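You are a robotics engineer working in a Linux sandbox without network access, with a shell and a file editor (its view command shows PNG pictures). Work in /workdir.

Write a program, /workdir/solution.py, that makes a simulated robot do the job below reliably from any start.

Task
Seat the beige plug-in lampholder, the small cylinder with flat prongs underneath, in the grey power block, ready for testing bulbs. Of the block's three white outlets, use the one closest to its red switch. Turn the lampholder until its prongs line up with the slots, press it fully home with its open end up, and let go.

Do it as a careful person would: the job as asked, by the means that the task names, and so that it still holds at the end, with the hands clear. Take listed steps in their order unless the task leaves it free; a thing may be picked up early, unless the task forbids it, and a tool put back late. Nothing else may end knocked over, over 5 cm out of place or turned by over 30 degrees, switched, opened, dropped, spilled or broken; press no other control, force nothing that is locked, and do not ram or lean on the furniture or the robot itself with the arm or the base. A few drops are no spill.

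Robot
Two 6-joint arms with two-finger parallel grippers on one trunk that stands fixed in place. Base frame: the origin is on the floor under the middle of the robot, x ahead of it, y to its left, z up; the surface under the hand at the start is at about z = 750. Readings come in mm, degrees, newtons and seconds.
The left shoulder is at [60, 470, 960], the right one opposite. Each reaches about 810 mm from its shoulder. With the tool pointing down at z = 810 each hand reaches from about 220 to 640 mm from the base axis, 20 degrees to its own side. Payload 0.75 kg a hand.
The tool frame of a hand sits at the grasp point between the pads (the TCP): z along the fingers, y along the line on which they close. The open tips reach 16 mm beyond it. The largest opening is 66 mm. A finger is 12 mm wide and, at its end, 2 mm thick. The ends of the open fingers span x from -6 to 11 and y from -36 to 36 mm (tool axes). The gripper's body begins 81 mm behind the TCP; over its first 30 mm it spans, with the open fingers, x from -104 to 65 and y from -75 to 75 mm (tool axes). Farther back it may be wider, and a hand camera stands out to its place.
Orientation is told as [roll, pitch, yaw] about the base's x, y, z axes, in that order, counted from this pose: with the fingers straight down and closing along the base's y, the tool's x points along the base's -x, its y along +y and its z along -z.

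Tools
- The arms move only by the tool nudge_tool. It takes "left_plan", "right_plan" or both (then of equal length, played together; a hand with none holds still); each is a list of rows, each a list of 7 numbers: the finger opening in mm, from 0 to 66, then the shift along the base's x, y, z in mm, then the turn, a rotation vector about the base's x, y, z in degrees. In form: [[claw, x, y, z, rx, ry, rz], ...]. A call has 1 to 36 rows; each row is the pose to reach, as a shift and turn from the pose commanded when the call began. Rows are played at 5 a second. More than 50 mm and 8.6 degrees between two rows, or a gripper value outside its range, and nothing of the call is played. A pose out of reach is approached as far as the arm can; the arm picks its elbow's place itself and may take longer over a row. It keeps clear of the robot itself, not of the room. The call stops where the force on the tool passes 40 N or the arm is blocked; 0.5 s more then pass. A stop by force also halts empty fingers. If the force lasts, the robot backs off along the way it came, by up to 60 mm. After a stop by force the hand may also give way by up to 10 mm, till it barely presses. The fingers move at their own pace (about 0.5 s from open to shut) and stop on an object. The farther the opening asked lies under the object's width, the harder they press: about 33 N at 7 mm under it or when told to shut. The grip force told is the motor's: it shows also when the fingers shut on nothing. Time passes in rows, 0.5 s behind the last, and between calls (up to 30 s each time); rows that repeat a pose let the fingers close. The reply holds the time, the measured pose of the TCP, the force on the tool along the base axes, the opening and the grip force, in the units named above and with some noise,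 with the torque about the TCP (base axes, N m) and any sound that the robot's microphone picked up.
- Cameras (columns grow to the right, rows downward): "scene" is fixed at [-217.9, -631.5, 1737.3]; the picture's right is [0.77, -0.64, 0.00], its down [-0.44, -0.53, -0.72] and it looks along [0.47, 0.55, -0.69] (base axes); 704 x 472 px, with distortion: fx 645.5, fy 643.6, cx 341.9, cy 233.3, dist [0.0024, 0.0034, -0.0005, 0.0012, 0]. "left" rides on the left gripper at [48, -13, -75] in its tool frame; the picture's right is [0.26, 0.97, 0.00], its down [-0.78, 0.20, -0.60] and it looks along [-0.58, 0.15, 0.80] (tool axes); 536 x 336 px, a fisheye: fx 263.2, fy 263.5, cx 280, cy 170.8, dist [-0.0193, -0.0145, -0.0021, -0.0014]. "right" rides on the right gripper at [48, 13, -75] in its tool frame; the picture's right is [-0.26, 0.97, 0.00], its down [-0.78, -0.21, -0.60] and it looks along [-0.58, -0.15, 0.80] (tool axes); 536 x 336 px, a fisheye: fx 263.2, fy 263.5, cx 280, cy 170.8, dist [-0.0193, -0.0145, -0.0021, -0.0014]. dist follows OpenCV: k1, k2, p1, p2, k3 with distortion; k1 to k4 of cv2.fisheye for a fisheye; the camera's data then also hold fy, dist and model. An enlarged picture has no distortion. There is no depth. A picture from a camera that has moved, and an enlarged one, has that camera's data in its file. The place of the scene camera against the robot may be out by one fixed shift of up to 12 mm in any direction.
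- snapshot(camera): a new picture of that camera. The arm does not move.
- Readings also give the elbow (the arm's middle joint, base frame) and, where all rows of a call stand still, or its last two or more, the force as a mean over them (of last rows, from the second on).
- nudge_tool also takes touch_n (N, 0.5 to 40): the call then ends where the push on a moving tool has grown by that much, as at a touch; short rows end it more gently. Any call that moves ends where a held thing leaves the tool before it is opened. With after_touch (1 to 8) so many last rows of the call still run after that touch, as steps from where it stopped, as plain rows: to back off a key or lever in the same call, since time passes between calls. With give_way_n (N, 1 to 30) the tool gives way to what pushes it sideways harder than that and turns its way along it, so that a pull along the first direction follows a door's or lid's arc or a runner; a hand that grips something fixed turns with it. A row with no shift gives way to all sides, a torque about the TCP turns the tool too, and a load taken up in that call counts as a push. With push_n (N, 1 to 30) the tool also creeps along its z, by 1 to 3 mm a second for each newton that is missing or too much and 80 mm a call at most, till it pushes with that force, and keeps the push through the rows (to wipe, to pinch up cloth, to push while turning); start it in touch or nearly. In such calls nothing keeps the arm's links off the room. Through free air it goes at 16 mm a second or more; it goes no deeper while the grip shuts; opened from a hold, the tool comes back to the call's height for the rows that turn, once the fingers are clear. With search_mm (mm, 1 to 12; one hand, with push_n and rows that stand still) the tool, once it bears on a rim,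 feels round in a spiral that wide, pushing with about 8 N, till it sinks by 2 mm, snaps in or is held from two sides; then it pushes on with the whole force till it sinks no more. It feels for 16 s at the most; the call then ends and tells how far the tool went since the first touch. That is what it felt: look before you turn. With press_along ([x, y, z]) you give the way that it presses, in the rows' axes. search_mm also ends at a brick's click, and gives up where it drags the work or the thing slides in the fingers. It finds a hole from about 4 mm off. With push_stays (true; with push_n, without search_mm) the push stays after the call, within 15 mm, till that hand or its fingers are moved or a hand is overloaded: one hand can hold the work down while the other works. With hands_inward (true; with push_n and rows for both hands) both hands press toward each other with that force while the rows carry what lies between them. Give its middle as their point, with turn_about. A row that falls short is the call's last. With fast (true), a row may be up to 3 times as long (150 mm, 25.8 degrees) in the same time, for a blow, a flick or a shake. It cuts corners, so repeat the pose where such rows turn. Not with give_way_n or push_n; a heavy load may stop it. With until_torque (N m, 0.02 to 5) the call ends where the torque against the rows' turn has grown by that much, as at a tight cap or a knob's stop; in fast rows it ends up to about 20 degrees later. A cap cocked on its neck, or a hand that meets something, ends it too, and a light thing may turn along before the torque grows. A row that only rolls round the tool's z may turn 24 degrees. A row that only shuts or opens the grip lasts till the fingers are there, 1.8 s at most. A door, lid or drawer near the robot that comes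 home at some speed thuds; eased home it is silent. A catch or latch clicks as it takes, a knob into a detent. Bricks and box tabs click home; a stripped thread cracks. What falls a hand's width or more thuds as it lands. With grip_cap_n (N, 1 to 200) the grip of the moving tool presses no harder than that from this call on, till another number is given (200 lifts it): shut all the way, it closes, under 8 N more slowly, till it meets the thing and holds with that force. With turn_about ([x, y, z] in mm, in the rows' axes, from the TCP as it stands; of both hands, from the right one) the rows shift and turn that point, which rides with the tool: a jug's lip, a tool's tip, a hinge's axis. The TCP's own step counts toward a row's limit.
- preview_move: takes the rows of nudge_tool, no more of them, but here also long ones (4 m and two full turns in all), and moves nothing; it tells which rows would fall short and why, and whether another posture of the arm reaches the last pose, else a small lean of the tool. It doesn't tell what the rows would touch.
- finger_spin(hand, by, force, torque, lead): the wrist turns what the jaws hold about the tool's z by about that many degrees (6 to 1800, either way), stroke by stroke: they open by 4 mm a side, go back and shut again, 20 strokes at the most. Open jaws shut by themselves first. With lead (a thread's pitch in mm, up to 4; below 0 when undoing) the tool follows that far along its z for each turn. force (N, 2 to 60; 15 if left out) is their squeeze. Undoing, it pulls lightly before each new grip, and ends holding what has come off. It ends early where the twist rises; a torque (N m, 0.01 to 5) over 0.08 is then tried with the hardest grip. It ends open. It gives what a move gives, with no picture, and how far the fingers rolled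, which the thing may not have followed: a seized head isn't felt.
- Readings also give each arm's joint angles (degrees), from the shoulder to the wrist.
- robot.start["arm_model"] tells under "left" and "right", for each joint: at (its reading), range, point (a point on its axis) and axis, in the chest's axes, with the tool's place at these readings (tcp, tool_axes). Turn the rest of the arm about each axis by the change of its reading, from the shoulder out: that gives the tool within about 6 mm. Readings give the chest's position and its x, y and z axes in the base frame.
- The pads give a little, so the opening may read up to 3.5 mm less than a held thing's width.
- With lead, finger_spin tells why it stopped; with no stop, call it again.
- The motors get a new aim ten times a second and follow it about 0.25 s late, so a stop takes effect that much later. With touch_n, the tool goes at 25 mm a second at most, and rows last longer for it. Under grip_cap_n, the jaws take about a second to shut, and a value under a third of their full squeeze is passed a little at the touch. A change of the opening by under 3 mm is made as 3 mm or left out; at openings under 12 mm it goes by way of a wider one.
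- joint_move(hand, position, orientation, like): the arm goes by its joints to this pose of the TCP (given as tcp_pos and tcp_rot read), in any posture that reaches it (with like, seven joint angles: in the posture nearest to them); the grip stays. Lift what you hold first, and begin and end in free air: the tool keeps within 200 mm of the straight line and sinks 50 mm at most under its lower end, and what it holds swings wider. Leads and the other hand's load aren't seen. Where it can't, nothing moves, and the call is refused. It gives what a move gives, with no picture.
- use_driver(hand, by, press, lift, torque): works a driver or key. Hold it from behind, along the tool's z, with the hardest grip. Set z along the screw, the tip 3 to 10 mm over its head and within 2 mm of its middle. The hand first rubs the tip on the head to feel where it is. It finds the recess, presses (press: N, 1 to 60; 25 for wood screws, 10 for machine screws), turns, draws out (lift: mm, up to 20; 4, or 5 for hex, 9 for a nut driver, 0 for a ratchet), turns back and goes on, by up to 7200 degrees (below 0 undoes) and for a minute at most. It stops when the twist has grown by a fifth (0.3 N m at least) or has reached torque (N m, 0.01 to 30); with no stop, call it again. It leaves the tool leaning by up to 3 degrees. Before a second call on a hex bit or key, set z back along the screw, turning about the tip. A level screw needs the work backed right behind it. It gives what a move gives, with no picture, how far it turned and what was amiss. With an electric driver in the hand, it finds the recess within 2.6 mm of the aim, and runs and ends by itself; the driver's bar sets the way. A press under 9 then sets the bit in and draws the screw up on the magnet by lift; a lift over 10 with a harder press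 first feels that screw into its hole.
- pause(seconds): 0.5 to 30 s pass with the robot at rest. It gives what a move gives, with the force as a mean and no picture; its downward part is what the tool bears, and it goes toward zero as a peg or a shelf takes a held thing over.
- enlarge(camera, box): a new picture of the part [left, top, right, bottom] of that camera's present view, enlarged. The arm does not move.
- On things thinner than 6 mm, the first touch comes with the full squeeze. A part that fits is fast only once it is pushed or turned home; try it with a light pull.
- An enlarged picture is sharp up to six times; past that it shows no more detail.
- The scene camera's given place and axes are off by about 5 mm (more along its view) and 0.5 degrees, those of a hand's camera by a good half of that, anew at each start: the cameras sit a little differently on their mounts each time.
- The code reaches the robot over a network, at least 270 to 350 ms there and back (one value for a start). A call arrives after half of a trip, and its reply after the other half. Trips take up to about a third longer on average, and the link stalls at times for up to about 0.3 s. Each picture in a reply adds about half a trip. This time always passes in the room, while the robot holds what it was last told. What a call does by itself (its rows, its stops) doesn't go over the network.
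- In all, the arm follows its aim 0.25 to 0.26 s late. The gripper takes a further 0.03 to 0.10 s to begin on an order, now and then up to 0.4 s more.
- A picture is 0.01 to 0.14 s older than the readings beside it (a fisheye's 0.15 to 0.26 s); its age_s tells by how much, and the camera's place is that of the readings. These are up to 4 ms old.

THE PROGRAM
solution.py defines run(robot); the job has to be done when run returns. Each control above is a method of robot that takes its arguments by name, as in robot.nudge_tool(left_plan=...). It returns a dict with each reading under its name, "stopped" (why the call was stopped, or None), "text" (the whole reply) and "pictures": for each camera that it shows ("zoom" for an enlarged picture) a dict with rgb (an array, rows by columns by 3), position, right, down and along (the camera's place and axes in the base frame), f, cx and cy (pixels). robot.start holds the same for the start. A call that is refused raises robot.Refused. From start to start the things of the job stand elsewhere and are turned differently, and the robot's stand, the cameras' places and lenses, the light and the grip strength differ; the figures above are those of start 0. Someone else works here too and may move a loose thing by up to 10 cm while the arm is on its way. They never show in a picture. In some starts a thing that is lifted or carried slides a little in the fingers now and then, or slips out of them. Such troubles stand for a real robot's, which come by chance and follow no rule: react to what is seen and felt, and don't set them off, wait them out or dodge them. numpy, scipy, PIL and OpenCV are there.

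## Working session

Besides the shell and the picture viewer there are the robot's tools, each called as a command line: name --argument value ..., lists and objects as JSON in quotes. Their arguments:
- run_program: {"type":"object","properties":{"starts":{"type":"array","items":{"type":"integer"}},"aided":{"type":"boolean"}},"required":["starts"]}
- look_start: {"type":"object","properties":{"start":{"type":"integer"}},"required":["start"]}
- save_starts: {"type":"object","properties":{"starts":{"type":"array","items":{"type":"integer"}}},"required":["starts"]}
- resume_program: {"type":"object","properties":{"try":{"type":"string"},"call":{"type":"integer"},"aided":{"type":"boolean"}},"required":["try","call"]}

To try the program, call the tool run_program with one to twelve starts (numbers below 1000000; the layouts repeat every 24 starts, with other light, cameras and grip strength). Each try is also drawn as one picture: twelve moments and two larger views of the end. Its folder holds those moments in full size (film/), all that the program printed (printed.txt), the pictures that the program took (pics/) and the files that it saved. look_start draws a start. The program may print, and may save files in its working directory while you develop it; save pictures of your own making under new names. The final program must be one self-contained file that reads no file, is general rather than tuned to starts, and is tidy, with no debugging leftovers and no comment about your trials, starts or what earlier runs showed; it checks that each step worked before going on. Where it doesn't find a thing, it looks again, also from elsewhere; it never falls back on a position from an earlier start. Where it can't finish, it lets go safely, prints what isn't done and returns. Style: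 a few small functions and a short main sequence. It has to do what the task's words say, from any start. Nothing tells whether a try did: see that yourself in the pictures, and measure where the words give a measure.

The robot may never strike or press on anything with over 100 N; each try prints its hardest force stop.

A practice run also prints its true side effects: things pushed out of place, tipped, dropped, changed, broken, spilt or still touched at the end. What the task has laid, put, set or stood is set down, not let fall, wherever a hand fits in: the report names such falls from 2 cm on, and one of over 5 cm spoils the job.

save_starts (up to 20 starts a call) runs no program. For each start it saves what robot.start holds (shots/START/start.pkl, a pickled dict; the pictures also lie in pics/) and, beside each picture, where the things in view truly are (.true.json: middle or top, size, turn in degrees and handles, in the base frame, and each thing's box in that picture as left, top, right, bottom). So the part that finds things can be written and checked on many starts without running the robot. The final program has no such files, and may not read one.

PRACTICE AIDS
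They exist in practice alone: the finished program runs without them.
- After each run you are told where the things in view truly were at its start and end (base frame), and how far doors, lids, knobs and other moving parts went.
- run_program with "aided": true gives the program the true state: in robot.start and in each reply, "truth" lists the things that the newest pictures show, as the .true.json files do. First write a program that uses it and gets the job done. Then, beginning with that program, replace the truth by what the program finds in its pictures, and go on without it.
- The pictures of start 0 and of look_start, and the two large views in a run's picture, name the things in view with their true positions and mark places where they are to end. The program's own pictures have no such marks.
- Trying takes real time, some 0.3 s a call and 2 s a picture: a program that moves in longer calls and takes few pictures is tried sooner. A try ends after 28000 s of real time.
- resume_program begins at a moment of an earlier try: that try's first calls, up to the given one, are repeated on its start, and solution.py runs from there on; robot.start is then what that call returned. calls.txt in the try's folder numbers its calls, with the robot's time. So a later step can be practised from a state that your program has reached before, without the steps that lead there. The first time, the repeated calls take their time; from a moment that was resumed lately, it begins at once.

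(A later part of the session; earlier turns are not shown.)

View /workdir/m_moved064.png

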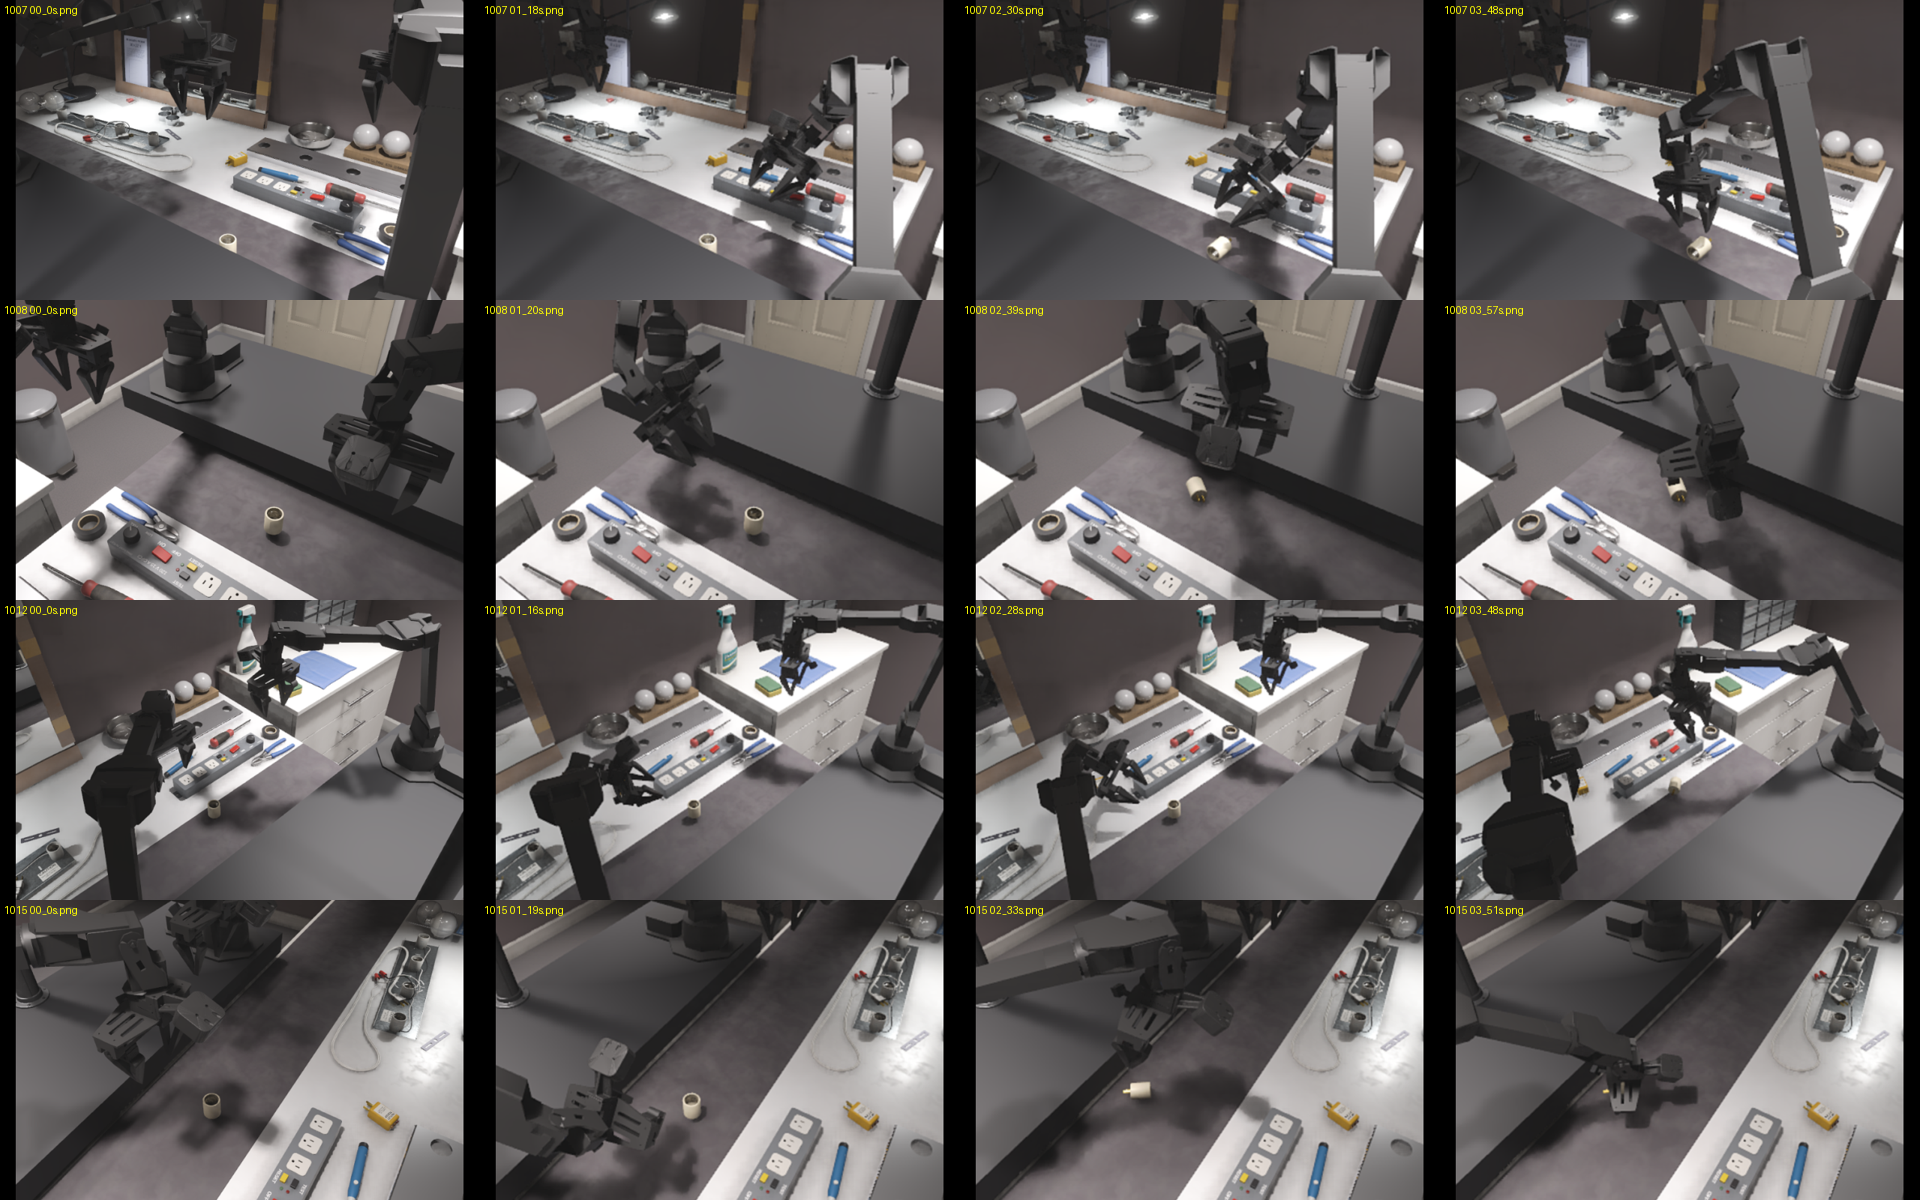

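View /workdir/m_moved064z.png

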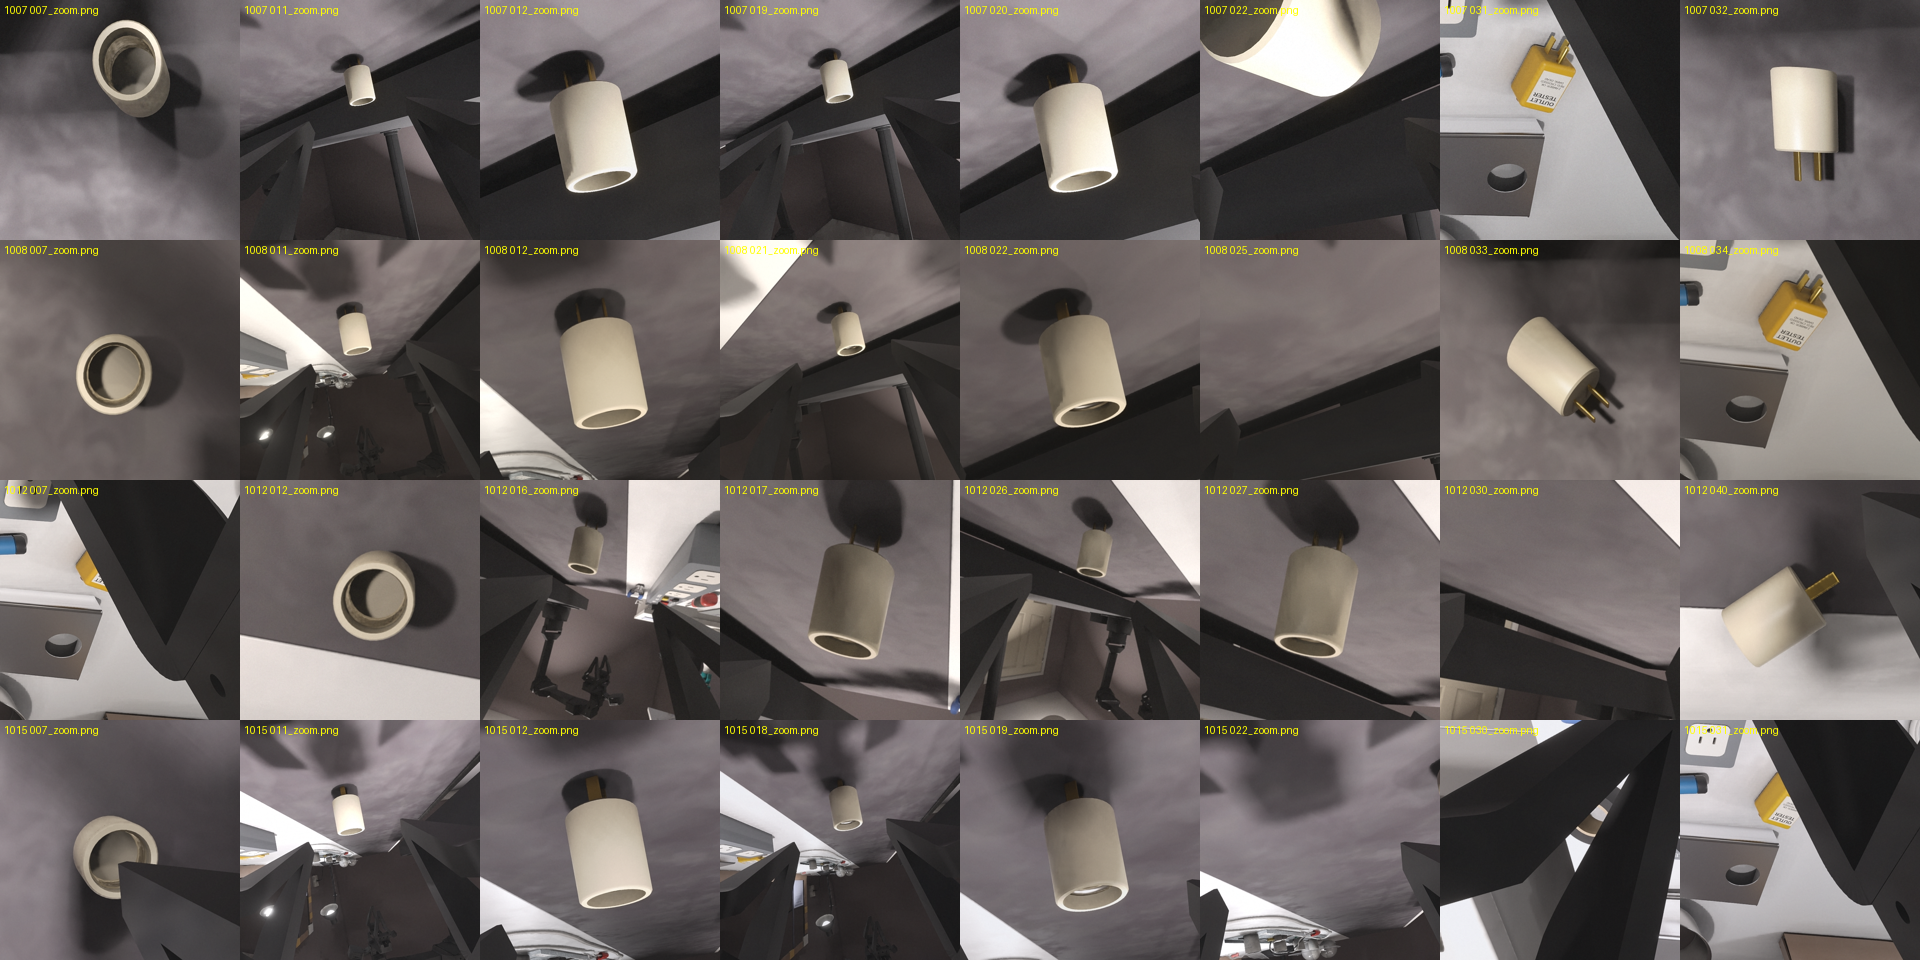

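```bash
cd /workdir && cmp solution.py runs/064_start1015/solution.py && cmp solution.py runs/061_start1000/solution.py && echo "solution.py is the tested file" && python3 -m py_compile solution.py && grep -n -i -E "open\(|truth|pickle|imwrite|start ?[0-9]|debug|TODO" solution.py; grep -n "print(" solution.py; cat runs/061_start100*/printed.txt | sort | uniq -c
```

```text
solution.py is the tested file
440:        print("Setback:", trouble)
1093:        print("The lampholder is plugged in.")
1095:        print("Not done:", trouble)
      6 The lampholder is plugged in.
```

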